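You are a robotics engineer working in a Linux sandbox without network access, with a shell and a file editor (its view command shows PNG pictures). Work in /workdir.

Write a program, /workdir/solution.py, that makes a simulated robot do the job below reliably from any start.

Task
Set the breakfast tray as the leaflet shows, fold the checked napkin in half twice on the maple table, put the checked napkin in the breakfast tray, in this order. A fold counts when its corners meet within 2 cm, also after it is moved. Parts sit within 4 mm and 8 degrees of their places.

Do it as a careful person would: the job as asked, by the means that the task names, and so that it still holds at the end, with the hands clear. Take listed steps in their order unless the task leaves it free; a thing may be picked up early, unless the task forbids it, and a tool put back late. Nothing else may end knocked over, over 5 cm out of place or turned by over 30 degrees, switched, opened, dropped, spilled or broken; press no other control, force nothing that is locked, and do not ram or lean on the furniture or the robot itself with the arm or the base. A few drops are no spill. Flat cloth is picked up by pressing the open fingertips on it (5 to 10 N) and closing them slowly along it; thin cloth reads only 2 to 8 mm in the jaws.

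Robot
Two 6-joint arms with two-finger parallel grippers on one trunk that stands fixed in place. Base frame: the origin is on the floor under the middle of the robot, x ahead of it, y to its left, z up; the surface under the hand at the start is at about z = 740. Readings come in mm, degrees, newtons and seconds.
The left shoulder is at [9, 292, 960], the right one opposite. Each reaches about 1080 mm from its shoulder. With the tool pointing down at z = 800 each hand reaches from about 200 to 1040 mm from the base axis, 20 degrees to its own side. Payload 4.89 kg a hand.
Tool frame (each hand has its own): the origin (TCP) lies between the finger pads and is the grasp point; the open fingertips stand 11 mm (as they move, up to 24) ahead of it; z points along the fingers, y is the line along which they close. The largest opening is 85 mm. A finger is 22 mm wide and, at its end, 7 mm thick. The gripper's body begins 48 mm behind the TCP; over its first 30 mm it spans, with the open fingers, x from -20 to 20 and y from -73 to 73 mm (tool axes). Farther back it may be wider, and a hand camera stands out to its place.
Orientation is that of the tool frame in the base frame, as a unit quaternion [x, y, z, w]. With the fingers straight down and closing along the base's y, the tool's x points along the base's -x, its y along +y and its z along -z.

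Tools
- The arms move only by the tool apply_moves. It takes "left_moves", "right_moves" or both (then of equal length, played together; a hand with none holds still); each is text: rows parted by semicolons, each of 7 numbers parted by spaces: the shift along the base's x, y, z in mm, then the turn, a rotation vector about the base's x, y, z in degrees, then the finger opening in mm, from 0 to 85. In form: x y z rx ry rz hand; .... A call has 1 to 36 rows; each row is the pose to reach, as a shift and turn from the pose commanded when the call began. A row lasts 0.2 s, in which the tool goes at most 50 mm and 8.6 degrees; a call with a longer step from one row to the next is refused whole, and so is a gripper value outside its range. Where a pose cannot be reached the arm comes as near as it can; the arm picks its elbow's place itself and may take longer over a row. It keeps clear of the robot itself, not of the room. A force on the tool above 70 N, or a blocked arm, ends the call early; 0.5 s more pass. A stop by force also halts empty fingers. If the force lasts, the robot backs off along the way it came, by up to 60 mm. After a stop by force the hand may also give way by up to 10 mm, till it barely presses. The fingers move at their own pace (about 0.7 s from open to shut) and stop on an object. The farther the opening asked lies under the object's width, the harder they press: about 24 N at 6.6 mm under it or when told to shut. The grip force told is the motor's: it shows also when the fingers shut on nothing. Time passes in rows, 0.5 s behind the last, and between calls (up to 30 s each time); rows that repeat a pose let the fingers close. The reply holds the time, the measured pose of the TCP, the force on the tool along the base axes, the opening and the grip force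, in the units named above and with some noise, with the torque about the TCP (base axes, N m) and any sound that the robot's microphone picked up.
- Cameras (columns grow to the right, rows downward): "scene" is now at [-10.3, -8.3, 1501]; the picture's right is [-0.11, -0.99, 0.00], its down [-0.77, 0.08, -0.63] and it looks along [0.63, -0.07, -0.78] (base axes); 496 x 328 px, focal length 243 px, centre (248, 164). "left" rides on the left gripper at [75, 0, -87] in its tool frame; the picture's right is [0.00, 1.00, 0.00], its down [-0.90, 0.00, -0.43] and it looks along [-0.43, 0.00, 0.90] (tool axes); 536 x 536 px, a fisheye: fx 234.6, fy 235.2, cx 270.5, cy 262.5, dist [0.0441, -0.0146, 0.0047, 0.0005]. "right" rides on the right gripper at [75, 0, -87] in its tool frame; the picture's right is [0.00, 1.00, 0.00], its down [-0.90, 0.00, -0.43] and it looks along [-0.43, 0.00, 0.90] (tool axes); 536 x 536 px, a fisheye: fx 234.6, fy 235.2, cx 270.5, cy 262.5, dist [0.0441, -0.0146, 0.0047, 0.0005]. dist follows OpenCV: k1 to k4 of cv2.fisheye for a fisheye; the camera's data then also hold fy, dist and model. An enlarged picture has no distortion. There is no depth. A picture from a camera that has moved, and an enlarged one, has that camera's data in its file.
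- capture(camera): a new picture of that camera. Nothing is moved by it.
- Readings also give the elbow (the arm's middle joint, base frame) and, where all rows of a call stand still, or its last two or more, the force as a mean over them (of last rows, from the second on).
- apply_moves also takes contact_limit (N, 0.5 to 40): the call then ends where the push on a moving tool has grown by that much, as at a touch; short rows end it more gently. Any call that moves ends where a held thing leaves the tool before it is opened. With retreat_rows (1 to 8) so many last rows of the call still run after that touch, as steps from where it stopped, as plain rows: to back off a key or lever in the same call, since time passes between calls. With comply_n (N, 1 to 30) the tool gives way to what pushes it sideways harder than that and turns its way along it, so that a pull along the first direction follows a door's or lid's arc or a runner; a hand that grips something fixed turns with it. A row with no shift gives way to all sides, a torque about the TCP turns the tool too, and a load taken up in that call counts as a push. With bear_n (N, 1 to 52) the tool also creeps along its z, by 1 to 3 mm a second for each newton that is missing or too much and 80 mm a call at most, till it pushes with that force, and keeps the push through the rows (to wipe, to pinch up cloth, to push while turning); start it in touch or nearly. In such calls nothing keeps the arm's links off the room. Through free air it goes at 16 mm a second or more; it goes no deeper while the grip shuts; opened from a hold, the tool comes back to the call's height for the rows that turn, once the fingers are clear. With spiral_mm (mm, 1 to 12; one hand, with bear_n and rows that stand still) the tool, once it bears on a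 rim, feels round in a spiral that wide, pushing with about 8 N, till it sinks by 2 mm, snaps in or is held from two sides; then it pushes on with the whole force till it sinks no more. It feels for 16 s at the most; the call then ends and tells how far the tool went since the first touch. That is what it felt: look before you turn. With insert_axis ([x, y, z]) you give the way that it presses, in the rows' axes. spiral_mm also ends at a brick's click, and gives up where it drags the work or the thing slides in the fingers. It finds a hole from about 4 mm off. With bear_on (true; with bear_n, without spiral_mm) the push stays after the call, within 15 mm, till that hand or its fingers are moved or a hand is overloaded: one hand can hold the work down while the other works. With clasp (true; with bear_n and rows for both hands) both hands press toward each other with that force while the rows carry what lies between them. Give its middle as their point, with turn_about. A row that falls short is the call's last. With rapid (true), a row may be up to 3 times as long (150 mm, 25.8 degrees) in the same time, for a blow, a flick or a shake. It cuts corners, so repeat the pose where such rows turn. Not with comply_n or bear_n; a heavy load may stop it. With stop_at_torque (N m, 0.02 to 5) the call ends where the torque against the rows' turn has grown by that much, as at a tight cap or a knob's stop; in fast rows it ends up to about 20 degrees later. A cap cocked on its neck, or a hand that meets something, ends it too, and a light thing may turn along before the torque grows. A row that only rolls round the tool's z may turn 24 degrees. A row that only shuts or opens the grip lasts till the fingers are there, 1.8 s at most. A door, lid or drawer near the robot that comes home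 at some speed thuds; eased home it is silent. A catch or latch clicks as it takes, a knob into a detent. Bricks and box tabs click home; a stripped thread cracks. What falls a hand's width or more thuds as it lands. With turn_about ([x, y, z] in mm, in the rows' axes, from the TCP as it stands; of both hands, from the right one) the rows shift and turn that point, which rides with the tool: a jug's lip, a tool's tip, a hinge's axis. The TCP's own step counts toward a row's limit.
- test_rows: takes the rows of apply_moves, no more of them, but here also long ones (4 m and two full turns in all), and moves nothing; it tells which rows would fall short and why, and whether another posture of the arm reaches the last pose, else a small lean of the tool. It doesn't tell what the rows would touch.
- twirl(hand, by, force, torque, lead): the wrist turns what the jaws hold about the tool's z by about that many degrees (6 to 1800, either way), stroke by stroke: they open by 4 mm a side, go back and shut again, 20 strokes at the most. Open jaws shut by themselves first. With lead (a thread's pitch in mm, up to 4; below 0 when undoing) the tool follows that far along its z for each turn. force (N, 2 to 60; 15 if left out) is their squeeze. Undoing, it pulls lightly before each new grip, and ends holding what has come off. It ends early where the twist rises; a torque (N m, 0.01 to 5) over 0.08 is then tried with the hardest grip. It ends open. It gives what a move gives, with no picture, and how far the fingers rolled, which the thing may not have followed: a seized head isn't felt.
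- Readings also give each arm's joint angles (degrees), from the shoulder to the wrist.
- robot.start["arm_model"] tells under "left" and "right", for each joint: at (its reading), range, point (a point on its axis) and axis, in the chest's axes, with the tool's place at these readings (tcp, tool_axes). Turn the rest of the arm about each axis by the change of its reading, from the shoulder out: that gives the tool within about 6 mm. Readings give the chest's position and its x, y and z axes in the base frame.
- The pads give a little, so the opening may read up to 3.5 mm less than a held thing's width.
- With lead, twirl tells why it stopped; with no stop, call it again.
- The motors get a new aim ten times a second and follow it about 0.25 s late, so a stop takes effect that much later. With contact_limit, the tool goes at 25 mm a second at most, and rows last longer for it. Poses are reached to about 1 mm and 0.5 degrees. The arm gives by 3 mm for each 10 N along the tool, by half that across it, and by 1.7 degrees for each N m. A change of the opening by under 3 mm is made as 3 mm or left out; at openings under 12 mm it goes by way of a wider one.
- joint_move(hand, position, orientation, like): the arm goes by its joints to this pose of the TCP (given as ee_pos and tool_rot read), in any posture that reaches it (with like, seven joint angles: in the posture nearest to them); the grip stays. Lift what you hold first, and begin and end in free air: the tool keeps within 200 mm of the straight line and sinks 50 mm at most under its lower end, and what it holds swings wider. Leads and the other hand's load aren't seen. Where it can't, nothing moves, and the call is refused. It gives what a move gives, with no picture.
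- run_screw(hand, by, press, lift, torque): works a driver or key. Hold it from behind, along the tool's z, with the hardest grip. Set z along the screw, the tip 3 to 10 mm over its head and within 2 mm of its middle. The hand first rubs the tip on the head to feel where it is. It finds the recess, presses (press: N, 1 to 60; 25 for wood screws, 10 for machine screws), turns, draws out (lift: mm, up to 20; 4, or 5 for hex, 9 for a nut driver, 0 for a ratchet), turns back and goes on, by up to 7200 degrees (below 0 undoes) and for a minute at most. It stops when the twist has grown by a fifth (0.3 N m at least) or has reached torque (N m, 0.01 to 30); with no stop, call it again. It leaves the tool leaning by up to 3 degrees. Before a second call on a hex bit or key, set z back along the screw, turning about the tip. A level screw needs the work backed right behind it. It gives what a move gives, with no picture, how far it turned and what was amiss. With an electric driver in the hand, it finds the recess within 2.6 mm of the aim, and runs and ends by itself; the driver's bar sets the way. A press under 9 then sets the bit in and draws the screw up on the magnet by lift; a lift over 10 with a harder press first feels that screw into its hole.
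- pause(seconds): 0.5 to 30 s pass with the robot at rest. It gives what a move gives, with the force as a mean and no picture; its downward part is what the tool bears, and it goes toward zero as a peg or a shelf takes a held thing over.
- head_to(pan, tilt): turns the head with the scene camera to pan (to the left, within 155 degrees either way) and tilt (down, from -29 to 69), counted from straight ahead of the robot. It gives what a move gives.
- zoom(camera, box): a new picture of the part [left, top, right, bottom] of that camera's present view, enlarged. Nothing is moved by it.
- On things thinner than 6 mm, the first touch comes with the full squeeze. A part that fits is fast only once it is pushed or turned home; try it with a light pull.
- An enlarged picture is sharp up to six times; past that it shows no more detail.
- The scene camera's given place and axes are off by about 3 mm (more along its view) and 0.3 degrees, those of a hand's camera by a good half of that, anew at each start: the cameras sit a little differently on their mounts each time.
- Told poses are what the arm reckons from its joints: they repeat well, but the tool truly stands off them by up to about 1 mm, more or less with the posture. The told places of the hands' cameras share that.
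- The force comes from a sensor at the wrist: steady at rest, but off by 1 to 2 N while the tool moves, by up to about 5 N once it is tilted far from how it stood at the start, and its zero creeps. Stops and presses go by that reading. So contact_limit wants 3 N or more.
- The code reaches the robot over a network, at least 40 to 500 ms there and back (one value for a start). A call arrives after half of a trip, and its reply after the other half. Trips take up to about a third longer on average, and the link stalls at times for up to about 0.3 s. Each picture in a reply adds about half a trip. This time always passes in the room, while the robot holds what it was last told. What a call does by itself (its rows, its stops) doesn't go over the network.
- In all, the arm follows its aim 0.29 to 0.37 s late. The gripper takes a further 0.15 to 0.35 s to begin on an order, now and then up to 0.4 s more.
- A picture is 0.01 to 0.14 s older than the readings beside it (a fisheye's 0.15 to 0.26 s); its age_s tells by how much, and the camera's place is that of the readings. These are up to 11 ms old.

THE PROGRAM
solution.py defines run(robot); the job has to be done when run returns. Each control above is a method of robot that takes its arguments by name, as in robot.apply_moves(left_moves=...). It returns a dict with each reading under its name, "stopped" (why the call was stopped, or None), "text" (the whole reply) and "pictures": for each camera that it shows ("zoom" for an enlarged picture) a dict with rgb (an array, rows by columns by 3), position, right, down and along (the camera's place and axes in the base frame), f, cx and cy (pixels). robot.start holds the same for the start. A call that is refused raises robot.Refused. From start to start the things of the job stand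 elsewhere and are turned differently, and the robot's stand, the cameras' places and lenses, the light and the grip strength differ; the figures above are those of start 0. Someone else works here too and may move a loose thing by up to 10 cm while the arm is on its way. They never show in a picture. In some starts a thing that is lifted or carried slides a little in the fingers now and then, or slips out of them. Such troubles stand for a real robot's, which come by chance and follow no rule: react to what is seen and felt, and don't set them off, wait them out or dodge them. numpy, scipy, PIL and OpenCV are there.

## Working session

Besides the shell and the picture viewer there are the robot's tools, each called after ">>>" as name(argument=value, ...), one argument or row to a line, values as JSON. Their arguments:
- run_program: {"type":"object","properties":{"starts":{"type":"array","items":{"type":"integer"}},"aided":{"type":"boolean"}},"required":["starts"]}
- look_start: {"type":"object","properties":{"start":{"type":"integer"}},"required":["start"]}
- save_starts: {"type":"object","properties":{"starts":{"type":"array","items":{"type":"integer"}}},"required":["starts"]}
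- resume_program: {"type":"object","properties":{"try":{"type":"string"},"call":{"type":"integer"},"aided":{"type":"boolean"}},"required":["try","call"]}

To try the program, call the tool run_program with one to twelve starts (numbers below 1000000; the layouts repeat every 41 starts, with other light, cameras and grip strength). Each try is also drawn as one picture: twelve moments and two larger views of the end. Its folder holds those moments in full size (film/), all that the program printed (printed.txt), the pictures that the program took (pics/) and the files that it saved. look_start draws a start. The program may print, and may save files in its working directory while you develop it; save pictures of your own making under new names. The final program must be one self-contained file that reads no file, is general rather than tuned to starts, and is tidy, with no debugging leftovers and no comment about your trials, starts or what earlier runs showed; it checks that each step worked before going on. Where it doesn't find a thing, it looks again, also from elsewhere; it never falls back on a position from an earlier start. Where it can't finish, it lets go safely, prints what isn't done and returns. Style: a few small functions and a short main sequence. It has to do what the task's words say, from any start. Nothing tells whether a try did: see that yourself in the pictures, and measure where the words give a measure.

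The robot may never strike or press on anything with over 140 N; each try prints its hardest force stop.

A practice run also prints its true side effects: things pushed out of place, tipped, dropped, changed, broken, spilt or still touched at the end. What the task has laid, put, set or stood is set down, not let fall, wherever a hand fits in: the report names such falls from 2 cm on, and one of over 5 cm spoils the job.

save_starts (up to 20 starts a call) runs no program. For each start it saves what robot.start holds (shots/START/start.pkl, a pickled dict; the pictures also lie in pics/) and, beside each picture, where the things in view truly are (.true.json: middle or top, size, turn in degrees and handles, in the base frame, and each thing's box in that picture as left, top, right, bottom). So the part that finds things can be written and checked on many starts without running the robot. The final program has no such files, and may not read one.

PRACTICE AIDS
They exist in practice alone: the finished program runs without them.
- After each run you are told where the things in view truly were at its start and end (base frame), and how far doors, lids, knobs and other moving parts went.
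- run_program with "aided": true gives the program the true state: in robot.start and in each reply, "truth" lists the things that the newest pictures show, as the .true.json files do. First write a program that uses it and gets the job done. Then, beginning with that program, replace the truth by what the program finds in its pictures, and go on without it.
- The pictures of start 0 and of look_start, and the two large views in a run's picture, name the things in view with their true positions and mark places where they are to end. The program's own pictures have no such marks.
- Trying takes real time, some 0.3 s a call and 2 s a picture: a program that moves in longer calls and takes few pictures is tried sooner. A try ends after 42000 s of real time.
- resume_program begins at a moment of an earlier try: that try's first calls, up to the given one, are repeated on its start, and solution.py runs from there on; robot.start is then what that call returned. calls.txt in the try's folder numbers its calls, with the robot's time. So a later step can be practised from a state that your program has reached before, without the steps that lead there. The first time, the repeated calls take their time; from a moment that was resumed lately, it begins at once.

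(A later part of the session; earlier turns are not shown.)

```bash
cd /workdir; cat src/b_tray.py src/c_see.py
```

```text
# ---------------------------------------------------------------- seeing the table, the trays and the parts

FLOOR = TABLE + 4.5     # floor of either tray
BLOCK = TABLE + 17      # top of the block with the holes
HOLES = ((-88.3, 21), (-22.5, 21), (37.9, 16), (93.4, 16))    # place along the row, radius
ROW = 120.9             # distance of the row from the tray's middle
EGG_RADII = (21.1, 24.7, 31.3)      # across, to the blunt end, to the point
EGG_SEAT = 25.0         # height of an egg's foot above that of its cup


@dataclass
class Tray:
    centre: np.ndarray
    yaw: float
    size: tuple = (250, 330)

    def at(self, along, across):
        return self.centre + along * heading(self.yaw) + across * heading(self.yaw + 90)

    @property
    def middle(self):
        """The middle of the free floor beside the block."""
        return self.at(0, -39)

    def hole(self, k):
        return self.at(HOLES[k][0], ROW)

    def depth(self, xy):
        """How far a place lies inside the outline; below 0 outside."""
        offset = np.asarray(xy) - self.centre
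        return np.minimum(self.size[0] / 2 - np.abs(offset @ heading(self.yaw)),
                          self.size[1] / 2 - np.abs(offset @ heading(self.yaw + 90)))


@dataclass
class Bench:
    front: np.ndarray   # middle of the table's front edge
    tray: Tray
    side: Tray
    seats: dict = field(default_factory=dict)   # where the part in each hole was last seen

    def note_seat(self, k, foot):
        self.seats[k] = foot
        self.tray.centre += (foot[:2] - self.tray.hole(k)) / 2

    @property
    def lane(self):
        """The place on the front edge behind which the napkin is folded."""
        return np.array([self.front[0], max(self.front[1] + 45, -60)])

    def ground(self, xy):
        return FLOOR if max(self.tray.depth(xy), self.side.depth(xy)) > 0 else TABLE

    def free(self, xy, closing):
        """Whether both fingertips of a pinch come down on the table or on a tray's floor, clear of the rest."""
        tips = xy + np.outer((-24, 24), closing)
        depths = [tray.depth(tips) for tray in (self.tray, self.side)]
        return (tips[:, 0].min() > self.front[0] + 5 and all(d.max() < -16 or d.min() > 26 for d in depths)
                and min(dist(xy, self.tray.hole(k)) for k in range(4)) > 100)


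@dataclass
class Kind:
    """A round part. It is gripped `waist` above its foot, `ahead` in front of the TCP."""
    name: str
    profile: tuple      # heights and radii of what shows
    width: float
    waist: float
    ahead: float
    clear: float        # least score of a sighting

    @property
    def height(self):
        return self.profile[-1][0]


CUP = Kind('egg cup', ((0, 19.5), (21, 19.5), (22, 22), (43.5, 24.5)), 49, 43, 0, 0.4)
EGG = Kind('egg', ((18, 20), (24, 21), (34, 20), (42, 17.3), (49, 12.8), (54, 6.3), (55.5, 1)), 41, 24.2, 15, 0.17)
SALT = Kind('salt shaker', ((0, 14.5), (56.5, 14.5)), 30, 44, 0, 0.06)
PEPPER = Kind('pepper shaker', SALT.profile, 30, 44, 0, 0.06)


def cells(top, radius):
    steps = np.arange(-int(radius / top.scale), int(radius / top.scale) + 1) * top.scale
    return np.dstack(np.meshgrid(steps, steps, indexing='ij'))


def contrast(image, depth, band):
    """How much higher an image is just inside a shape than just outside; `depth` is 0 on its outline."""
    weight = depth * np.exp(-(depth / band) ** 2 / 2)
    weight /= np.where(weight > 0, weight[weight > 0].sum(), -weight[weight < 0].sum())
    return cv2.filter2D(np.asarray(image, np.float32), -1, weight.astype(np.float32))


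def peaks(top, score, centre, radius, least):
    """The places near a centre where a score has a high point above `least`, the highest first."""
    high = np.argwhere((score == ndimage.maximum_filter(score, int(25 / top.scale))) & (score > least) & top.seen)
    found = []
    for cell in sorted(high, key=lambda cell: -score[tuple(cell)]):
        if dist(top.world(cell), centre[:2]) < radius:
            patch = cv2.getRectSubPix(np.asarray(score, np.float32), (5, 5), tuple(map(float, cell[::-1])))
            patch = cv2.resize(patch, (25, 25), interpolation=cv2.INTER_CUBIC)
            found.append(top.world(cell + (np.array(np.unravel_index(patch.argmax(), patch.shape)) - 12) / 5))
    return found


def see_rectangle(top, image, size, least):
    """The tray of a size inside whose outline an image is higher than outside."""
    grid = cells(top, np.hypot(*size) / 2 + 30)

    def fit(yaw):
        score = contrast(image * top.seen, Tray(0, yaw, size).depth(grid) + 6, 8)
        return score.max(), yaw, np.unravel_index(score.argmax(), score.shape)

    rough = max(map(fit, range(0, 180, 4)))[1]
    score, yaw, cell = max(map(fit, np.arange(rough - 3, rough + 3.1, 0.5)))
    return Tray(top.world(cell), yaw, size) if score > least else None


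def hole_score(top, k, band):
    return contrast(-top.light, HOLES[k][1] - np.linalg.norm(cells(top, 35), axis=-1), band)


def see_tray(top, known=None):
    """The breakfast tray: darker and redder than the table. Its holes tell which way round it is."""
    brown = np.clip(np.minimum(top.red * 14, -top.light * 3), 0, 1) * (top.yellow > -0.15)
    tray = see_rectangle(top, brown, (250, 330), 0.25)
    if tray is None or known:
        return tray and Tray(tray.centre, known.yaw + wrap(tray.yaw - known.yaw, 180))
    scores, shifts = [hole_score(top, k, 3) for k in range(4)], cells(top, 21).reshape(-1, 2)

    def fit(yaw):
        score = np.min([top.at(scores[k], Tray(tray.centre + shifts, yaw).hole(k)) for k in range(4)], 0)
        return score.max(), yaw, score.argmax()

    _, yaw, k = max(fit(tray.yaw + half + turn) for half in (0, -180) for turn in range(-3, 4))
    return Tray(tray.centre + shifts[k], yaw)


def see_side_tray(top):
    grey = (top.yellow < -0.25) & (np.abs(top.red + 0.25) < 0.15) & (top.light < -0.2)
    return see_rectangle(top, grey, (280, 330), 0.35)


def see_front(top):
    """The middle of the table's front edge; the wood that is seen begins with the front face below it."""
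    wood = (top.seen & (np.abs(top.red) < 0.2) & (np.abs(top.yellow) < 0.2) & (top.light > -0.8))
    wood = largest(morph(wood, cv2.MORPH_OPEN, 15 / top.scale))
    columns = wood.sum(0) * top.scale > 150
    front = np.median(wood.argmax(0)[columns])
    rows = wood[int(front + 200 / top.scale):int(front + 750 / top.scale)]
    return top.world((front - 0.5, np.median(rows.argmax(1)))) + (10, 648)


def silhouette(top, profile, foot):
    heights = np.linspace(profile[0][0], profile[-1][0], 20)
    sizes = (top.eye[2] - top.z) / (top.eye[2] - foot[2] - heights)
    grid = cells(top, 75)
    return np.max([radius * size - np.linalg.norm(grid - (foot[:2] - top.eye[:2]) * (size - 1), axis=-1)
                   for radius, size in zip(np.interp(heights, *np.transpose(profile)), sizes)], 0)


def dot_rings(top):
    """Responds to the six holes in a shaker's cap."""
    level = np.log(blur(top.rgb[..., 1], 0.4 / top.scale) + 8)
    disc = cv2.getStructuringElement(cv2.MORPH_ELLIPSE, (2 * int(2.5 / top.scale) + 1,) * 2)
    dots = blur(cv2.morphologyEx(level, cv2.MORPH_BLACKHAT, disc), 0.5 / top.scale)

    def ring(first):
        shifts = (5.5 / top.scale * heading(a) for a in range(first, first + 360, 60))
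        return [cv2.warpAffine(dots, np.array([[1, 0, b], [0, 1, a]]), dots.shape[::-1]) for a, b in shifts]

    return np.max([np.min(ring(a), 0) - np.mean(ring(a + 30), 0) for a in range(0, 60, 10)], 0)


def is_white(picture, xy, foot):
    """Tells the salt from the pepper by the side that faces the camera."""
    facing = bearing(picture['position'][:2] - xy)
    side = [(*(xy + 15 * heading(facing + a)), foot + z) for a in (-25, 0, 25) for z in (18, 25, 32)]
    cap = [(*(xy + 10 * heading(a)), foot + SALT.height) for a in range(0, 360, 45)]
    levels = [ndimage.map_coordinates(picture['rgb'][..., 2], project(picture, p).T[::-1], order=0) for p in (side, cap)]
    return np.median(levels[0]) > 0.7 * np.median(levels[1])


def see_parts(picture, kind, foot, radius, scale=0.5):
    """The feet of the upright parts of a kind within `radius` of `foot`."""
    shaker = kind in (SALT, PEPPER)
    top = Top([picture], foot, radius + 55, foot[2] + (kind.height if shaker else kind.waist), scale)
    if shaker:
        score = dot_rings(top)
    else:
        tint = -top.red - top.yellow if kind is CUP else top.red
        score = contrast(tint, silhouette(top, kind.profile, foot), 3 * scale)
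    score = np.where(morph(top.seen, cv2.MORPH_ERODE, 30 / scale), score, 0)
    return [np.array([*xy, foot[2]]) for xy in peaks(top, score, foot, radius, kind.clear)
            if not shaker or is_white(picture, xy, foot[2]) == (kind is SALT)]


def see_hole(picture, k, xy, radius):
    top = Top([picture], xy, radius + 32, BLOCK, 0.4)
    return next(iter(peaks(top, hole_score(top, k, 0.8), xy, radius, 0.25)), None)


def egg_outline(eye, centre, axis):
    """Points of an egg's outline as a camera sees it, and the outward directions there."""
    view = unit(centre - eye)
    side, turn = unit(np.cross(view, (0, 0, 1))), np.linspace(0, 2 * np.pi, 90, endpoint=False)[:, None]
    normal = np.cos(turn) * side + np.sin(turn) * np.cross(side, view) - view * 23 / dist(centre, eye)
    across, rise = EGG_RADII[0], normal @ axis
    length = np.where(rise > 0, EGG_RADII[2], EGG_RADII[1])
    point = across ** 2 * normal + ((length ** 2 - across ** 2) * rise)[:, None] * axis
    return centre + point / np.sqrt((point * normal).sum(1))[:, None], normal


def first_edges(picture, tint, points, normals, reach):
    """For lines that start inside a plain shape: how far from their points the shape ends, and whether it does."""
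    steps = np.arange(-reach - 0.5, reach + 0.6, 0.125)
    cells = project(picture, points[:, None] + steps[:, None] * normals[:, None]) - 0.5
    lines = cv2.remap(tint, *np.moveaxis(cells, -1, 0).astype(np.float32), cv2.INTER_LINEAR)
    slope = np.linalg.norm(lines[:, 8:] - lines[:, :-8], axis=2)
    edge = (slope == ndimage.maximum_filter1d(slope, 9)) & (slope > 0.06)
    return steps[edge.argmax(1) + 4], edge.any(1)


def fit_egg(pictures, tints, guess, axis, rim):
    """Fit an egg's outline above a rim; tells the share of it that lies on edges, the egg's centre and its axis."""
    def outlines(state):
        return [egg_outline(picture['position'], centre, unit(state[:3]))
                for picture, centre in zip(pictures, state[3:].reshape(-1, 3))]

    def misfit(state):
        gaps = [((points - edges) * normals).sum(1)[valid] for (points, normals), (edges, valid) in zip(outlines(state), seen)]
        return np.concatenate([*gaps, 0.1 * (state[:3] - start[:3]), 0.03 * (state[3:] - start[3:])])

    state = start = np.r_[axis, np.tile(guess, len(pictures))]
    for reach, play in ((8, 2), (6, 1), (4, 0.4), (2, 0.15), (1, 0.08)):
        seen, count = [], 0
        for picture, tint, (points, normals) in zip(pictures, tints, outlines(state)):
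            offsets, found = first_edges(picture, tint, points, normals, reach)
            seen.append((points + offsets[:, None] * normals, found & (points[:, 2] > rim + 1)))
            count += np.sum(points[:, 2] > rim + 1)
        state = least_squares(misfit, state, loss='cauchy', f_scale=play, max_nfev=25).x
    return np.sum(np.abs(misfit(state)[:-len(state)]) < 0.15) / max(count, 80), state[3:].reshape(-1, 3).mean(0), unit(state[:3])


def see_egg(pictures, guess, rim):
    """The centre of an egg in its cup, and its slant from the upright in degrees along x and y."""
    levels = [np.log(blur(picture['rgb'], 1.2) + 8) for picture in pictures]
    tints = [2 * level - 1.65 * level.mean(2, keepdims=True) for level in levels]
    starts = [(0, (0, 0, 1)), (6, (0, 0, -1))]
    starts += [(rise, (*(side * heading(a)), up)) for rise, side, up in ((0, 0.3, 0.95), (8, 1, 0)) for a in range(0, 360, 60)]
    fits = []
    for rise, axis in starts:
        fits.append(fit_egg(pictures, tints, guess + (0, 0, rise), axis, rim))
        share, centre, axis = max(fits, key=lambda fit: fit[0])
        if share > 0.9 and len(fits) > 1:
            break
    return (centre, unit(axis[:2]) * np.degrees(np.arccos(axis[2]))) if share > 0.5 else None


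# ---------------------------------------------------------------- seeing the napkin

SIDE = 293.0    # length of the napkin's side
CHECK = 33.5    # period of its pattern
BORDER = 4.4    # a hem runs this far outside the middle of a stripe
ACROSS = np.linspace(2, 2 + CHECK, 16, endpoint=False)


@dataclass
class Corner:
    """A square corner; the cloth lies between its side `first` and the side left of that."""
    tip: np.ndarray
    first: np.ndarray

    @property
    def second(self):
        return perp(self.first)


@dataclass
class Hem:
    """A straight piece of the napkin's own border, with the cloth on its left."""
    start: np.ndarray
    end: np.ndarray
    quality: float
    first_corner: Corner = None
    last_corner: Corner = None

    @property
    def along(self):
        return unit(self.end - self.start)

    @property
    def length(self):
        return dist(self.start, self.end)


def cloth_mask(top):
    """Where the napkin is. Its colours lie on one curve from white to yellow; wood is redder."""
    lit = top.seen & (top.light > -1.3)
    tint = np.clip(top.yellow, -0.3, 0.7)
    curve = np.array([-0.23, 0.36, -0.055])
    dots = morph(lit & (top.yellow > 0.26) & (top.red - np.polyval(curve, tint) < 0.07), cv2.MORPH_OPEN, 2 / top.scale)
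    dots &= largest(away(dots) * top.scale < 24, dots)
    if dots.sum() * top.scale ** 2 < 400:
        return None
    gap = away(dots) * top.scale
    core = morph(dots, cv2.MORPH_CLOSE, 20 / top.scale) & lit
    curve[1:] += np.polyfit(tint[core], (top.red - np.polyval(curve, tint))[core], 1)
    shade = top.light - blur(top.light * dots, 14 / top.scale) / (blur(dots, 14 / top.scale) + 1e-12)
    features = np.dstack([70 + 900 * (top.red - np.polyval(curve, tint)),
                          120 + 150 * np.minimum(top.yellow, -0.22), 120 + 25 * np.clip(shade, -3, 0.2)])
    labels = np.where((gap > 32) | ~top.seen, cv2.GC_BGD, cv2.GC_PR_BGD).astype(np.uint8)
    labels[core | (lit & (gap < 24) & (features[..., 0] < 88) & (shade > -0.3))] = cv2.GC_PR_FGD
    labels[morph(dots, cv2.MORPH_ERODE, 2 / top.scale) | morph(core, cv2.MORPH_ERODE, 10 / top.scale)] = cv2.GC_FGD
    box = ndimage.find_objects((gap < 48).astype(int))[0]
    part = np.ascontiguousarray(labels[box])
    cv2.setRNGSeed(0)
    cv2.grabCut(np.ascontiguousarray(features[box].clip(0, 255).astype(np.uint8)), part, None,
                np.zeros((1, 65)), np.zeros((1, 65)), 2, cv2.GC_INIT_WITH_MASK)
    labels[box] = part
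    return ndimage.binary_fill_holes(largest(morph(labels & 1, cv2.MORPH_OPEN, 2 / top.scale)))


def straight_runs(outline, tolerance=4.0, least=45):
    count, ring, runs, last = len(outline), np.vstack([outline, outline]), [], 0
    for first in range(count):
        last, grew = max(last, first + 2), False
        while last + 1 < first + count:
            chord = ring[first:last + 2] - ring[first]
            if np.abs(chord @ perp(chord[-1])).max() >= tolerance * np.linalg.norm(chord[-1]):
                break
            last, grew = last + 1, True
        if grew and dist(ring[last], ring[first]) >= least:
            runs.append(ring[first:last + 1])
    return runs


def hem_offset(wave):
    """How far a hem lies from the line at which the phase of the stripes was taken."""
    return wrap(np.angle(wave) * CHECK / (2 * np.pi) - BORDER, CHECK / 2)


class Cloth:
    """The napkin in a top view: its outline, hems and corners."""

    def __init__(self, top, mask):
        self.top, self.mask = top, mask.astype(np.float32)
        self.pattern = np.clip(1 - np.exp(-top.yellow - 0.24), 0, 0.62)
        self.pattern /= np.percentile(self.pattern[mask], 90)
        self.centre = top.world(np.argwhere(mask).mean(0))
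        self.openness = mask.sum() * (top.scale / SIDE) ** 2
        self.outline = self.trace(mask)
        self.hems = self.find_hems()
        self.corners = []
        for corner in filter(None, (c for hem in self.hems for c in (hem.first_corner, hem.last_corner))):
            if all(dist(corner.tip, known.tip) > 12 for known in self.corners):
                self.corners.append(corner)

    def trace(self, mask, spacing=3.0):
        contour = max(cv2.findContours(mask.astype(np.uint8), cv2.RETR_EXTERNAL, cv2.CHAIN_APPROX_NONE)[0], key=len)
        ring = self.top.world(ndimage.gaussian_filter1d(contour[:, 0, ::-1].astype(float), 2, axis=0, mode='wrap'))
        if cv2.contourArea(ring.astype(np.float32), oriented=True) < 0:
            ring = ring[::-1]
        ring = np.vstack([ring, ring[:1]])
        run = np.r_[0, np.cumsum(np.linalg.norm(np.diff(ring, axis=0), axis=1))]
        return np.stack([np.interp(np.arange(0, run[-1], spacing), run, c) for c in ring.T], 1)

    def covers(self, xy):
        return self.top.at(self.mask, xy) > 0.5

    def weave(self, origin, along, lengths, depths=ACROSS):
        """Complex amplitudes of the stripes that run along a strip and of those that cross it."""
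        strip = self.top.at(self.pattern, origin + lengths[:, None, None] * along + depths[None, :, None] * perp(along))
        strip = (strip - strip.mean()) / 0.16
        return (np.mean(strip * np.exp(2j * np.pi * depths / CHECK)[None, :]),
                np.mean(strip * np.exp(2j * np.pi * lengths / CHECK)[:, None]))

    def hem_along(self, run):
        """The hem that a straight run of the outline follows; None where it is a mere fold."""
        middle = run[2:-2].mean(0)
        along = np.linalg.svd(run[2:-2] - middle, full_matrices=False)[2][0]
        along *= np.sign(along @ (run[-1] - run[0]))
        lengths = np.arange((run[0] - middle) @ along, (run[-1] - middle) @ along, 2.0)
        waves = {turn: self.weave(middle, heading(bearing(along) + turn), lengths)[0] for turn in range(-10, 11)}
        turn = max(waves, key=lambda t: abs(waves[t]))
        wave = waves[turn]
        if abs(wave) < 0.55 or abs(hem_offset(wave)) > 4 or abs(np.radians(turn)) * np.ptp(lengths) > 9:
            return None
        along = heading(bearing(along) + turn)
        line = middle + perp(along) * hem_offset(wave) + np.arange(lengths[0] - 25, lengths[-1] + 25)[:, None] * along
        line = line[largest(self.covers(line + 7 * perp(along)) & ~self.covers(line - 9 * perp(along)))]
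        return Hem(line[0], line[-1], abs(wave)) if len(line) > 40 else None

    def corner_at(self, guess, first_side):
        """The napkin's own corner near a place, if the cloth lies flat there, left of `first_side`."""
        sides = [heading(bearing(first_side) + turn) for turn in range(-12, 13, 2)]
        x = max(sides, key=lambda side: np.abs(self.weave(guess, side, ACROSS)).sum())
        y, waves = perp(x), np.array(self.weave(guess, x, ACROSS))
        if np.abs(waves).min() < 0.55 or np.abs(hem_offset(waves)).max() > 5.5:
            return None
        corner = guess + y * hem_offset(waves[0]) + x * hem_offset(waves[1])
        out = np.arange(10, 45, 3.0)[:, None]
        inside, outside = (self.covers(corner + np.vstack([out * x + d * y, out * y + d * x])).mean() for d in (6, -6))
        return Corner(corner, x) if inside > 0.9 and outside < 0.1 else None

    def grain(self, xy):
        """Heading of the threads round a place, to a quarter turn."""
        slope = np.dstack(np.gradient(blur(self.pattern, 2))) @ (1, 1j) * morph(self.mask, cv2.MORPH_ERODE, 5)
        weight = np.exp(-np.sum((self.top.world(np.dstack(np.indices(slope.shape))) - xy) ** 2, -1) / 800)
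        return np.degrees(np.angle(np.sum(weight * np.abs(slope) ** 2 * np.exp(4j * np.angle(slope))))) / 4

    def rough_corners(self):
        """Tips of the outline whose sides roughly follow the threads."""
        ring, found = self.outline, []
        ahead, behind = ((np.roll(ring, shift, 0) - ring) @ (1, 1j) for shift in (-12, 12))
        angle = np.angle(behind / ahead, deg=True) % 360
        for k in np.flatnonzero((angle == ndimage.minimum_filter1d(angle, 15, mode='wrap')) & (angle < 145)):
            inward = np.angle(ahead[k], deg=True) + angle[k] / 2
            turn = wrap(self.grain(ring[k] + 38 * heading(inward)) - inward + 45, 90)
            if abs(turn) < 32:
                found.append(Corner(ring[k], heading(inward - 45 + turn)))
        return found

    def outer_corner(self, guess, first_side):
        """The square corner of the outline near a place, whether hems or folds make it."""
        ring, outward = self.outline, -unit(first_side + perp(first_side))
        near = np.linalg.norm(ring - guess, axis=1) < 70
        if not near.any():
            return None
        ring = np.roll(ring, -np.argmax(np.where(near, ring @ outward, -np.inf)), 0)
        ahead, behind = ring[4:22], ring[-21:-3]

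        def misfit(x):
            offsets = np.r_[ahead @ perp(x) - np.median(ahead @ perp(x)), behind @ x - np.median(behind @ x)]
            return np.abs(offsets).mean()

        x = min((heading(bearing(first_side) + turn) for turn in range(-25, 26)), key=misfit)
        tip = x * np.median(behind @ x) + perp(x) * np.median(ahead @ perp(x))
        return Corner(tip, x) if misfit(x) < 4 else None

    def box(self):
        """The corners of the rectangle that fits the outline best, and how far the outline strays from it."""
        ring, tangents = self.outline, np.roll(self.outline, -3, 0) - np.roll(self.outline, 3, 0)
        tangents = tangents @ (1, 1j)
        yaw = np.degrees(np.angle(np.sum(tangents ** 4))) / 4
        sides = [heading(yaw + 90 * k) for k in range(4)]
        lines = [np.median(ring[np.abs(np.angle(tangents / (side @ (1, 1j)))) < np.pi / 4] @ perp(side)) for side in sides]
        depth = np.min([ring @ perp(side) - line for side, line in zip(sides, lines)], 0)
        return ([Corner(perp(sides[k]) * lines[k] + perp(sides[k - 1]) * lines[k - 1], sides[k]) for k in range(4)],
                np.abs(depth).max())

    def find_hems(self):
        found, kept = filter(None, map(self.hem_along, straight_runs(self.outline))), []
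        for hem in sorted(found, key=lambda h: -h.length * min(h.quality, 0.9)):
            middle = (hem.start + hem.end) / 2
            if not any(k.along @ hem.along > 0.9 and 0 < (middle - k.start) @ k.along < k.length for k in kept):
                hem.first_corner = self.corner_at(hem.start, hem.along)
                hem.last_corner = self.corner_at(hem.end, perp(hem.along))
                kept.append(hem)
        return kept


def see_edge(top, guess):
    """Where along x the table's front edge runs, from the step in brightness and colour."""
    band = np.abs(top.world(np.indices(top.light.shape)[0][:, :1])[:, 0] - guess) < 25
    step = sum(np.abs(np.median(np.gradient(image, axis=0), axis=1)) for image in (top.light, top.red, top.yellow))
    return top.world((np.argmax(blur(step[:, None], 1)[:, 0] * band), 0))[0]


def see_cloth(pictures, centre, half, z=TABLE + 2, scale=1.0):
    top = Top(pictures, centre, half, z, scale)
    mask = cloth_mask(top)
    return Cloth(top, mask) if mask is not None and mask.sum() * scale ** 2 > 1500 else None
```

```bash
cd /workdir; cat src/d_act.py src/e_napkin.py src/f_main.py
```

```text
# ---------------------------------------------------------------- handling the napkin

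GAPE = 42.0             # opening at the start of a pinch
REACH = GAPE / 2 + 7    # a pinch is centred this far inside the hem, so both fingertips stand on the cloth
MARGIN = 15.0           # and this far from the corner beside it
SPINE = 7.0             # or this far from a crease, so the fingers take the crease itself
NEAREST = 113.0         # least distance between the two hands
HANG = 300.0            # height from which the napkin hangs free
JUT = 24.0              # how far the folded napkin stands out over the table's edge to be gripped
SCOOP = 50.0            # the fingers come at it there this far turned to their hand's own side
ASIDE = 118.0           # and at least this far from the middle, where the arm has room
SINGLE = 2.8            # one pinched layer reads less than this
PRESS = 4.0             # force with which fingertips smooth or slide the cloth


@dataclass
class Hold:
    """Two pinches on one border, in the order that has the cloth on the left.

    Each is a place and the border's direction there. `taut` is how far apart they may be drawn,
    and `corners` counts those of them that sit at one of the napkin's own corners.
    """
    places: tuple
    directions: tuple
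    taut: float
    corners: int

    @property
    def span(self):
        return dist(*self.places)

    @property
    def turn(self):
        """Heading from the border into the cloth."""
        return float(wrap(bearing(self.places[0] - self.places[1]) - 90, 360))

    @property
    def promise(self):
        skew = max(abs(wrap(bearing(way) - self.turn - 90, 180)) for way in self.directions)
        return self.span + 45 * self.corners - 0.35 * abs(self.turn) - 3 * max(0.0, skew - 10)


def corner_hold(first, last, corners):
    margin = MARGIN if corners == 2 else MARGIN + 7
    places = (first.tip + margin * first.first + REACH * first.second,
              last.tip + margin * last.second + REACH * last.first)
    return Hold(places, (first.first, -last.second), SIDE - 2 * margin, corners)


def hem_holds(hem):
    """Holds on a hem: at its ends, and farther in for where an end is out of reach."""
    ends = [corner.tip + sign * MARGIN * hem.along if corner else None
            for corner, sign in ((hem.first_corner, 1), (hem.last_corner, -1))]
    firsts = [ends[0]] + [hem.start + d * hem.along for d in (24, 50, 80)]
    lasts = [ends[1]] + [hem.end - d * hem.along for d in (24, 50, 80)]
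    inward = REACH * perp(hem.along)
    return [Hold((a + inward, b + inward), (hem.along, hem.along), (b - a) @ hem.along, int(i * j == 0))
            for i, a in enumerate(firsts) for j, b in enumerate(lasts) if a is not None and b is not None]


def holds(cloth, bench):
    """The ways to take the napkin with both hands."""
    found = [hold for hem in cloth.hems for hold in hem_holds(hem)]
    ends = [(corner, 1) for corner in cloth.corners]
    ends += [(corner, 0) for corner in cloth.rough_corners() if cloth.openness > 0.44]
    for a, own_a in ends:
        for b, own_b in ends:
            way = b.tip - a.tip
            if (own_a + own_b and 120 < np.hypot(*way) < SIDE + 12
                    and min(unit(way) @ a.first, -unit(way) @ b.second) > 0.85):
                found.append(corner_hold(a, b, own_a + own_b))
    return [hold for hold in found if min(hold.span, hold.taut) > 104
            and all(bench.free(place, perp(along)) and cloth.covers(place + 20 * perp(along))
                    for place, along in zip(hold.places, hold.directions))]


def tips(cloth, bench):
    """Places to lift the napkin by with one hand: how promising each is, and the way into the cloth from it."""
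    options = [(dist(c.tip, cloth.centre) + 110, c.tip, unit(c.first + c.second)) for c in cloth.corners]
    ring = cloth.outline
    for tip, before, after in zip(ring[::3], np.roll(ring, 12, 0)[::3], np.roll(ring, -12, 0)[::3]):
        inward = perp(unit(after - before))
        if cloth.covers(tip + 45 * inward):
            options.append((dist(tip, cloth.centre) + ((before + after) - 2 * tip) @ inward - 50, tip, inward))
    return [(promise, tip + 30 * inward, inward) for promise, tip, inward in options
            if bench.free(tip + 30 * inward, inward) and dist(tip, ARM_BASE['right']) < 890]


def look_down(rig, xy, half=230):
    """Look at a square of the table with the right hand's camera."""
    rig.travel(left=pose(PARK['left'], HIGH, 0, 0, 0, 85), right=pose(xy + (50, 0), TABLE + 1.9 * half, 0, 0, 0, 85))
    return see_cloth(rig.tiles('right', xy, half), xy, half)


def fingers_at(xy, height, yaw, tilt=0.0):
    """The way point that has the tips of nearly shut fingers at a height above the table."""
    return aim(np.array([*xy, TABLE + height]), TOUCH - TABLE, yaw, tilt)


def abreast(middle, span, height, turn=0.0):
    """Way points for two hands that hold a border, cameras outward. They lean apart where the wrists would meet."""
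    tilt = max(0.0, NEAREST + 120 * np.sin(np.radians(turn)) ** 2 - span) / 9
    side = heading(turn + 90) * span / 2
    return {'left': fingers_at(middle + side, height, turn - 90, tilt),
            'right': fingers_at(middle - side, height, turn + 90, tilt)}


def together(steps):
    return {hand: [step[hand] for step in steps] for hand in steps[0]}


def raised(ways, height, grip=KEEP):
    return {hand: np.r_[way[:2], way[2] + height, way[3:6], grip] for hand, way in ways.items()}


def stroke(rig, hands, start, end, force):
    """Let a push on the table build up, then move the fingers at an even pace.

    The slight rocking keeps the rows at their normal length.
    """
    def row(hand, opening, rock):
        way = rig.pose(hand)
        return pose(z=way[2] + finger_length(opening) - finger_length(start), yaw=way[3] + 0.6 * rock, grip=opening)

    openings = [start, start, *np.linspace(start, end, int(abs(end - start) / 5) + 1)]
    rig.move(bear_n=force, **{hand: [row(hand, gap, k % 2 == 0) for k, gap in enumerate(openings)] for hand in hands})


def pinch(rig, ways, clearance, force):
    """Press open fingertips on the cloth and close them."""
    rig.move(**together([raised(ways, 45, GAPE), raised(ways, clearance)]))
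    rig.move(contact_limit=4, **raised(ways, -13))
    stroke(rig, ways, GAPE, 0, force)


def unpinch(rig, hands):
    """Undo a pinch: the fingertips press lightly and draw the ridge flat as they open."""
    rig.move(contact_limit=3, **{hand: pose(z=TOUCH - 8) for hand in hands})
    stroke(rig, hands, 0, GAPE, PRESS)
    rig.move(step=30, **{hand: pose(z=TOUCH + 70) for hand in hands})


def let_go(rig, hands):
    rig.move(**{hand: pose(grip=GAPE) for hand in hands})
    rig.move(step=30, **{hand: pose(z=TOUCH + 110) for hand in hands})


def holding(rig):
    return [hand for hand in HANDS if rig.grip[hand] < 1 and rig.width(hand) > 0.8]


def grasp(rig, ways):
    """Pinch till every hand feels cloth."""
    missed = ways
    for force in (7, 10, 10):
        pinch(rig, missed, 9, force)
        missed = {hand: way for hand, way in missed.items() if hand not in holding(rig)}
        if not missed:
            return True
        unpinch(rig, missed)
    return False


def trail_out(rig, lane, hand, side):
    """Trail the napkin along the table from the place that one hand holds; it starts on the given side."""
    other = HANDS[hand == 'left']
    start, end = (lane + (130, y * side) for y in (210, -210))
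    rig.insist(**{hand: pose(z=TOUCH + 300), other: [pose(z=HIGH, grip=85), pose(PARK[other], HIGH, 0, 0, 0)]})
    rig.insist(**{hand: [fingers_at(start, 350, 0), pose(), fingers_at(end, 10, 0)]})
    unpinch(rig, [hand])


def lift_by_tip(rig, lane, options):
    """Trail the napkin out with the right hand, by the best of some places where the fingers get a single layer."""
    if not options:
        raise Trouble('the napkin lies where the fingers cannot get at it')
    for spare in (2, 1, 0):
        _, spot, inward = max(options, key=lambda option: option[0])
        options = [option for option in options if dist(option[1], spot) > 70]
        yaw = easy_yaw('right', spot, bearing(inward) - 90)
        ways = {'right': fingers_at(spot, 0, yaw)}
        rig.travel(**raised(ways, 150, GAPE))
        pinch(rig, ways, 24, 7)
        if holding(rig) and (rig.width('right') < SINGLE or not spare or not options):
            return trail_out(rig, lane, 'right', np.sign(inward @ heading(yaw + 90)))
        let_go(rig, ['right'])
        if not options:
            break


def approach(rig, hold):
    """How both hands can stand over a hold, turned its way or the opposite way, and the way points to it."""
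    middle = np.mean(hold.places, 0)
    for turn, order in ((hold.turn, (0, 1)), (wrap(hold.turn + 180, 360), (1, 0))):
        ways = abreast(middle, hold.span, 0, turn)
        for hand, k in zip(HANDS, order):
            ways[hand][3] += wrap(bearing(hold.directions[k]) - ways[hand][3], 180)
        steps = [abreast(middle, 340, 220), abreast(middle, 290, 190, turn), raised(ways, 110, GAPE), ways]
        if abs(turn) < 105 and rig.reaches(**together(steps)):
            return turn, steps
    return None


def hoist(rig, lane, hold, turn):
    """Lift the napkin till it hangs and draw the hands apart till its border is taut; tells their distance."""
    start, end = np.mean(hold.places, 0), lane + (80, 0)
    span = hold.taut if hold.taut < hold.span + 10 else hold.span
    rig.insist(**together([abreast(start + k * (end - start), hold.span + k * (span - hold.span),
                                   130 + k * (HANG - 130), turn * (1 - k)) for k in np.linspace(0, 1, 5)]))
    if span < hold.taut and len(holding(rig)) == 2:
        if rig.move(step=2.5, contact_limit=4, **abreast(end, hold.taut, HANG)):
            return dist(rig.position('left'), rig.position('right')) - 6
    return hold.taut


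def draw_on(rig, lane, stance, depth):
    """Draw the lower half of the hanging napkin onto the table over the front edge, which smooths it."""
    rig.insist(**together([stance(lane + (-10, 0), HANG), stance(lane + (-10, 0), 185)]))
    rig.insist(step=28, **together([stance(lane + (x, 0), z) for x, z in ((140, 185), (depth, 105))]))


def lay_down(rig, lane, stance):
    """Leave the held border on the napkin, well behind the one that lies in front."""
    rig.insist(step=30, **together([stance(lane + (x, 0), z) for x, z in ((230, 100), (205, 50), (168, 14))]))
    let_go(rig, HANDS)


def trailing_corners(rig, lane, length):
    """The two corners that lie on the table, that far apart, while the opposite border is held; the left one first."""
    tips = []
    for hand, first_side in (('left', heading(-90)), ('right', heading(0))):
        guess = lane + (50, SIGN[hand] * length / 2)
        cloth = see_cloth([rig.zoom(hand, guess, 90)], guess, 90)
        corner = cloth and cloth.outer_corner(guess, first_side)
        if not corner:
            return None
        tips.append(corner.tip)
    return tips if abs(dist(*tips) - length) < 11 else None


def fold_over(rig, lane, stance, length, depth):
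    """Lay out the hanging napkin and, if it lies true, bring the held corners down on the lying ones."""
    draw_on(rig, lane, stance, depth)
    tips = len(holding(rig)) == 2 and trailing_corners(rig, lane, length)
    if not tips:
        lay_down(rig, lane, stance)
        return False
    middle, turn = np.mean(tips, 0), bearing(tips[0] - tips[1]) - 90
    rig.insist(step=20, **together([stance(middle + x * heading(turn), z, turn)
                                    for x, z in ((120, 95), (60, 55), (REACH - 2, 25), (REACH - 2, 10))]))
    return True


def wipe_off(rig, hand, outward):
    """Let go of a corner that is held by its faces and stroke it down."""
    way = rig.pose(hand)
    rig.move(**{hand: pose(grip=16)})
    rig.move(step=12, **{hand: [pose(way[:2] + d * outward, way[2] + z) for d, z in ((24, 2), (38, 20))]})
    rig.move(**{hand: pose(z=way[2] + 100)})


def neat(cloth, length, width, slack):
    """The corners of the napkin if it lies as a rectangle of that size."""
    if cloth is None:
        return None
    corners, stray = cloth.box()
    sides = sorted(dist(corners[k].tip, corners[k + 1].tip) for k in range(2))
    return corners if max(abs(sides[1] - length), abs(sides[0] - width), stray - 3) < slack else None


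def slide(rig, spot, yaw, goal, turned):
    """Press two fingertips on the folded napkin and slide it."""
    ways = {'right': fingers_at(spot, 0, yaw)}
    rig.travel(**raised(ways, 90, 80))
    rig.move(**raised(ways, 4))
    rig.move(contact_limit=3, **raised(ways, -20))
    rig.move(step=12, bear_n=PRESS, right=[pose(spot), pose(spot), pose(goal, yaw=turned)])
    rig.move(step=30, right=pose(z=TOUCH + 60))


def push_to_edge(rig, hand, edge, corners, skew):
    """Slide the folded napkin till the near corner that a hand is to take juts out, with the napkin turned by `skew`.

    Tells where that corner and the one behind it are, and where along x the edge runs.
    """
    side, width, measured = SIGN[hand], None, False
    for _ in range(5):
        inward = max((corner.first for corner in corners), key=lambda way: way[0])
        tips = np.array([corner.tip for corner in corners])
        far, width = tips[np.argmax(tips @ (inward - side * perp(inward)))], width or np.ptp(tips @ inward)
        tip = far - width * inward
        if measured and abs(edge - tip[0] - JUT) < 4 and side * tip[1] > ASIDE - 10:
            return tip, far, edge
        goal, ahead = np.array([edge - JUT, side * ASIDE]), heading(skew)
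        slide(rig, tip + 75 * inward + side * 70 * perp(inward), bearing(inward),
              goal + 75 * ahead + side * 70 * perp(ahead), skew)
        length = np.ptp(tips @ perp(inward))
        cloth = look_down(rig, goal + 70 * ahead + side * length / 2 * perp(ahead), 60 + length / 2)
        corners = neat(cloth, length, width - 3, 14)
        if not corners:
            break
        edge, measured = see_edge(cloth.top, edge), True
    return None


def under(hand, xy, height, lean, opening):
    """The way point of a leaning hand that has its lower fingertip at a place."""
    side = SIGN[hand]
    way = pose(xy, TABLE + height, side * (SCOOP - 90), 0, side * lean, opening)
    way[:3] -= attitude(way).apply([0, -side * opening / 2, finger_length(opening)])
    return way


def take_corner(rig, hand, tip, edge):
    """Grip all layers of a jutting corner by their faces; tells where the fingertips are, if they hold it."""
    ahead, spot = heading(SIGN[hand] * SCOOP), np.array([edge - 11.5, tip[1] + SIGN[hand] * 19])
    for lean in (55, 50, 45, 40):
        steps = [under(hand, spot, 110, 0, 75)] + [under(hand, spot - back * ahead, z, lean, 75)
                                                   for back, z in ((20, 50), (42, 10), (42, -30), (14, -34))]
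        if rig.reaches(**{hand: steps}):
            break
    rig.travel(**{hand: steps[:2]})
    rig.move(step=25, **{hand: steps[2:]})
    for _ in range(3):
        rise = [under(hand, spot - (out, 0), z, lean, opening)
                for out, z, opening in [(0, -30, 72), *np.linspace((0, -18, 56), (3, 2, 33), 4)]]
        if not rig.move(contact_limit=4, **{hand: rise}):
            break
        spot = spot - (4, 0)
    spot = spot - (3, 0)
    rig.move(**{hand: [under(hand, spot, 2, lean, opening) for opening in (22, 11, 0)]})
    if hand in holding(rig):
        return spot
    rig.move(step=25, **{hand: [under(hand, spot - 45 * ahead, 10, lean, 40), under(hand, spot, 110, 0, 40)]})
    return None


def lay_in_tray(rig, tray):
    """Trail the hanging napkin across the tray's floor, away from the block, and wipe the fingers off its corner."""
    centre, length, floor = tray.middle, SIDE / 2 ** 0.5 - 27, FLOOR - TABLE
    outward = bearing(centre - ARM_BASE['right'])
    back = min((heading(tray.yaw + a) for a in (45, 135)), key=lambda v: abs(wrap(bearing(v) + 90 - outward, 180)))
    yaw, end = easy_yaw('right', centre, bearing(back) + 90), centre - 70 * back

    def above(share, height):
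        return fingers_at(end + share * length * back, floor + height, yaw)

    rig.insist(step=30, right=[above(1.1, HANG), above(1.1, length + 15), pose(), pose()])
    rig.insist(step=20, right=[above(1.1, length), above(0.3, 0.25 * length), above(0, 9)])
    wipe_off(rig, 'right', -back)


# ---------------------------------------------------------------- the napkin's steps

def find_napkin(rig, xy, half):
    """The whole napkin in one view; it is looked for at a place first, then all over the table."""
    for _ in range(4):
        cloth = look_down(rig, xy, half)
        if cloth and np.abs(cloth.outline - xy).max() < half - 6:
            return cloth
        cloth = cloth or see_cloth(survey(rig), MIDDLE, 700, scale=2.0)
        if cloth:
            xy, half = (cloth.outline.min(0) + cloth.outline.max(0)) / 2, 250
    raise Trouble('the napkin is not to be seen')


def swing(rig, lane, hold, turn, steps):
    """Lift the napkin by a hold and lay it out, folded in half if it hangs true from two of its corners.

    Tells whether it was folded, and how much its border fell short of the length that was expected.
    """
    rig.travel(**together(steps[:-1]))
    if grasp(rig, steps[-1]):
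        rig.move(**raised(steps[-1], 130))
    if len(holding(rig)) < 2:
        rig.insist(**raised(steps[-1], 20))
        let_go(rig, HANDS)
        return False, 0
    span = hoist(rig, lane, hold, turn)

    def stance(middle, height, turn=0.0):
        return abreast(middle, span, height, turn)

    if len(holding(rig)) == 1:
        hand, = holding(rig)
        trail_out(rig, lane, hand, SIGN[hand] * (1 if turn == hold.turn else -1))
    elif hold.corners < 2 or turn != hold.turn or span < hold.taut - 10:
        draw_on(rig, lane, stance, 230)
        lay_down(rig, lane, stance)
    elif fold_over(rig, lane, stance, SIDE, 210):
        unpinch(rig, HANDS)
        return True, 0
    return False, hold.taut - span


class Spreader:
    """Opens the napkin bit by bit till it can be folded, and changes its ways when they lead nowhere."""

    def __init__(self, rig, bench):
        self.rig, self.bench, self.dice = rig, bench, np.random.default_rng(0)
        self.swings = self.misses = 0

    def trail(self, cloth):
        self.swings = self.misses = 0
        options = [(promise + self.dice.uniform(0, 40), *rest) for promise, *rest in tips(cloth, self.bench)]
        lift_by_tip(self.rig, self.bench.lane, options)

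    def step(self, cloth):
        """Handle the napkin once; tells whether that folded it."""
        sideways = self.misses >= 2
        least = 120 if sideways else 150 + 600 * max(0.0, 0.42 - cloth.openness)
        options = [hold for hold in holds(cloth, self.bench)
                   if hold.promise > least and (abs(hold.turn) > 45 or not sideways)]
        if self.swings < 6 and self.bench.tray.depth(cloth.centre) < 0:
            for hold in sorted(options, key=lambda hold: -hold.promise - self.dice.uniform(0, 15))[:8]:
                way_in = approach(self.rig, hold)
                if way_in:
                    folded, short = swing(self.rig, self.bench.lane, hold, *way_in)
                    self.swings += 1
                    self.misses = 0 if sideways else self.misses + (hold.corners == 2) * (1 + (short > 30))
                    return folded
        self.trail(cloth)
        return False


def clear_heap(rig, bench, spreader, pictures):
    """Trail the crumpled napkin to the front of the table, where it is out of the way of the parts."""
    heap = see_cloth(pictures, MIDDLE, 700, scale=2.0)
    view = heap.centre if heap else MIDDLE, 150
    for _ in range(5):
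        cloth = find_napkin(rig, *view)
        if cloth.centre[0] < bench.front[0] + 200:
            bench.front[0] = see_edge(cloth.top, bench.front[0])
            return
        spreader.trail(cloth)
        view = bench.lane + (130, 0), 250
    raise Trouble('the napkin cannot be drawn out')


def draw_aside(rig, edge, corners):
    """Slide the once folded napkin along the front edge to where the left hand can take its right end."""
    centre = np.mean([corner.tip for corner in corners], 0)
    shift = np.array([min(0.0, edge + 125 - centre[0]), ASIDE + SIDE / 2 - centre[1]])
    along = max((corner.first for corner in corners), key=lambda way: way[1])
    if shift[1] < 30:
        return corners
    slide(rig, centre + 90 * along, bearing(along) - 90, centre + shift + (0, 90), 0)
    return neat(look_down(rig, centre + shift, 190), SIDE, SIDE / 2, 14)


def fold_again(rig, lane, corners):
    """Make the second fold. The left hand grips the two open corners by their faces, the right one pinches the crease."""
    corners = draw_aside(rig, lane[0], corners)
    jutting = corners and push_to_edge(rig, 'left', lane[0], corners, -15)
    if not jutting:
        return False
    tip, far, edge = jutting
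    rig.travel(right=pose((edge + 200, -200), TOUCH + HANG, 90))
    near = take_corner(rig, 'left', tip, edge)
    if near is None:
        return False
    inward, width = unit(far - tip), dist(far, tip)
    crease, turn = far - SPINE * inward + REACH * perp(inward), bearing(inward) + 90
    margin, reach = (near - tip) @ inward, (near - tip) @ perp(inward)
    ways = {'right': fingers_at(crease, 0, turn + 90, 12)}
    rig.travel(right=[fingers_at(crease + (60, 0), 220, turn + 90, 12), raised(ways, 110, GAPE)['right']])
    if not grasp(rig, ways):
        wipe_off(rig, 'left', -heading(SCOOP))
        return False

    def stance(middle, height, turn=0.0):
        side = heading(turn + 90)
        left = middle + (width / 2 - margin) * side + (reach + 11 - REACH) * heading(turn)
        return {'left': fingers_at(left, height + min(35 - reach, height / 5), turn - 90, 25),
                'right': fingers_at(middle - (width / 2 - SPINE) * side, height, turn + 90,
                                    12 * abs(np.sin(np.radians(turn))))}

    lane = np.array([edge, lane[1]])
    start, end = (near + crease) / 2 + (50, 20), lane + (80, 0)
    rig.insist(step=30, **together([stance(start + k * (end - start), 130 + k * (HANG - 130), turn * (1 - k))
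                                    for k in np.linspace(0, 1, 5)]))
    if not fold_over(rig, lane, stance, width, 225):
        return False
    unpinch(rig, ['right'])
    wipe_off(rig, 'left', -heading(rig.pose('left')[3] + 90))
    return True


def stow(rig, bench, corners):
    """Carry the twice folded napkin to the tray by its open corner; tells whether it was taken up."""
    jutting = push_to_edge(rig, 'right', bench.front[0], corners, 0)
    spot = take_corner(rig, 'right', jutting[0], jutting[2]) if jutting else None
    if spot is None:
        return False
    ahead = heading(-SCOOP)
    rig.insist(step=25, right=[under('right', spot + 25 * ahead, 70, 35, 0),
                               fingers_at(spot + 110 * ahead, 200, 90 - SCOOP), pose(z=TOUCH + HANG)])
    lay_in_tray(rig, bench.tray)
    return True


def in_tray(rig, bench, corners):
    find_tray_again(rig, bench)
    return min(bench.tray.depth(corner.tip) for corner in corners) > 0


def fold_and_stow(rig, bench, spreader, folds=0):
    """Go on from whatever state the napkin is seen in, till it lies in the tray, folded twice."""
    second_lane = np.array([bench.front[0], -ASIDE - SIDE / 4])
    view = bench.lane + (130, 0), 250
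    for _ in range(60):
        cloth = find_napkin(rig, *view)
        corners = folds and neat(cloth, SIDE / folds + folds, SIDE / 2, 11)
        if not corners:
            folds, view = int(spreader.step(cloth)), (bench.lane + (130, 0), 250)
        elif folds == 1:
            folds += fold_again(rig, second_lane, corners)
            view = second_lane + (105, 0), 135
        elif not in_tray(rig, bench, corners):
            view = (bench.tray.middle, 150) if stow(rig, bench, corners) else (second_lane + (70, 0), 150)
        else:
            return
    raise Trouble('the napkin is not folded twice and laid in the tray')


# ---------------------------------------------------------------- the job

def let_go_safely(rig):
    """Lower what the hands still hold till it touches, let go of it and draw the hands back."""
    for hand in HANDS:
        if rig.width(hand) > rig.grip[hand] + 0.8:
            rig.move(contact_limit=4, **{hand: pose(z=TOUCH)})
            rig.move(**{hand: pose(grip=rig.width(hand) + 25)})
    park(rig)


def run(robot):
    rig, steps = Rig(robot), ['set the breakfast tray', 'fold the napkin twice', 'put the napkin in the tray']
    try:
        bench, pictures = find_bench(rig)
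        spreader = Spreader(rig, bench)
        clear_heap(rig, bench, spreader, pictures)
        set_tray(rig, bench)
        steps.pop(0)
        fold_and_stow(rig, bench, spreader)
        park(rig)
    except (Trouble, robot.Refused) as trouble:
        let_go_safely(rig)
        print(f'Stopped, as {trouble}. Not done: {", ".join(steps)}.')
```

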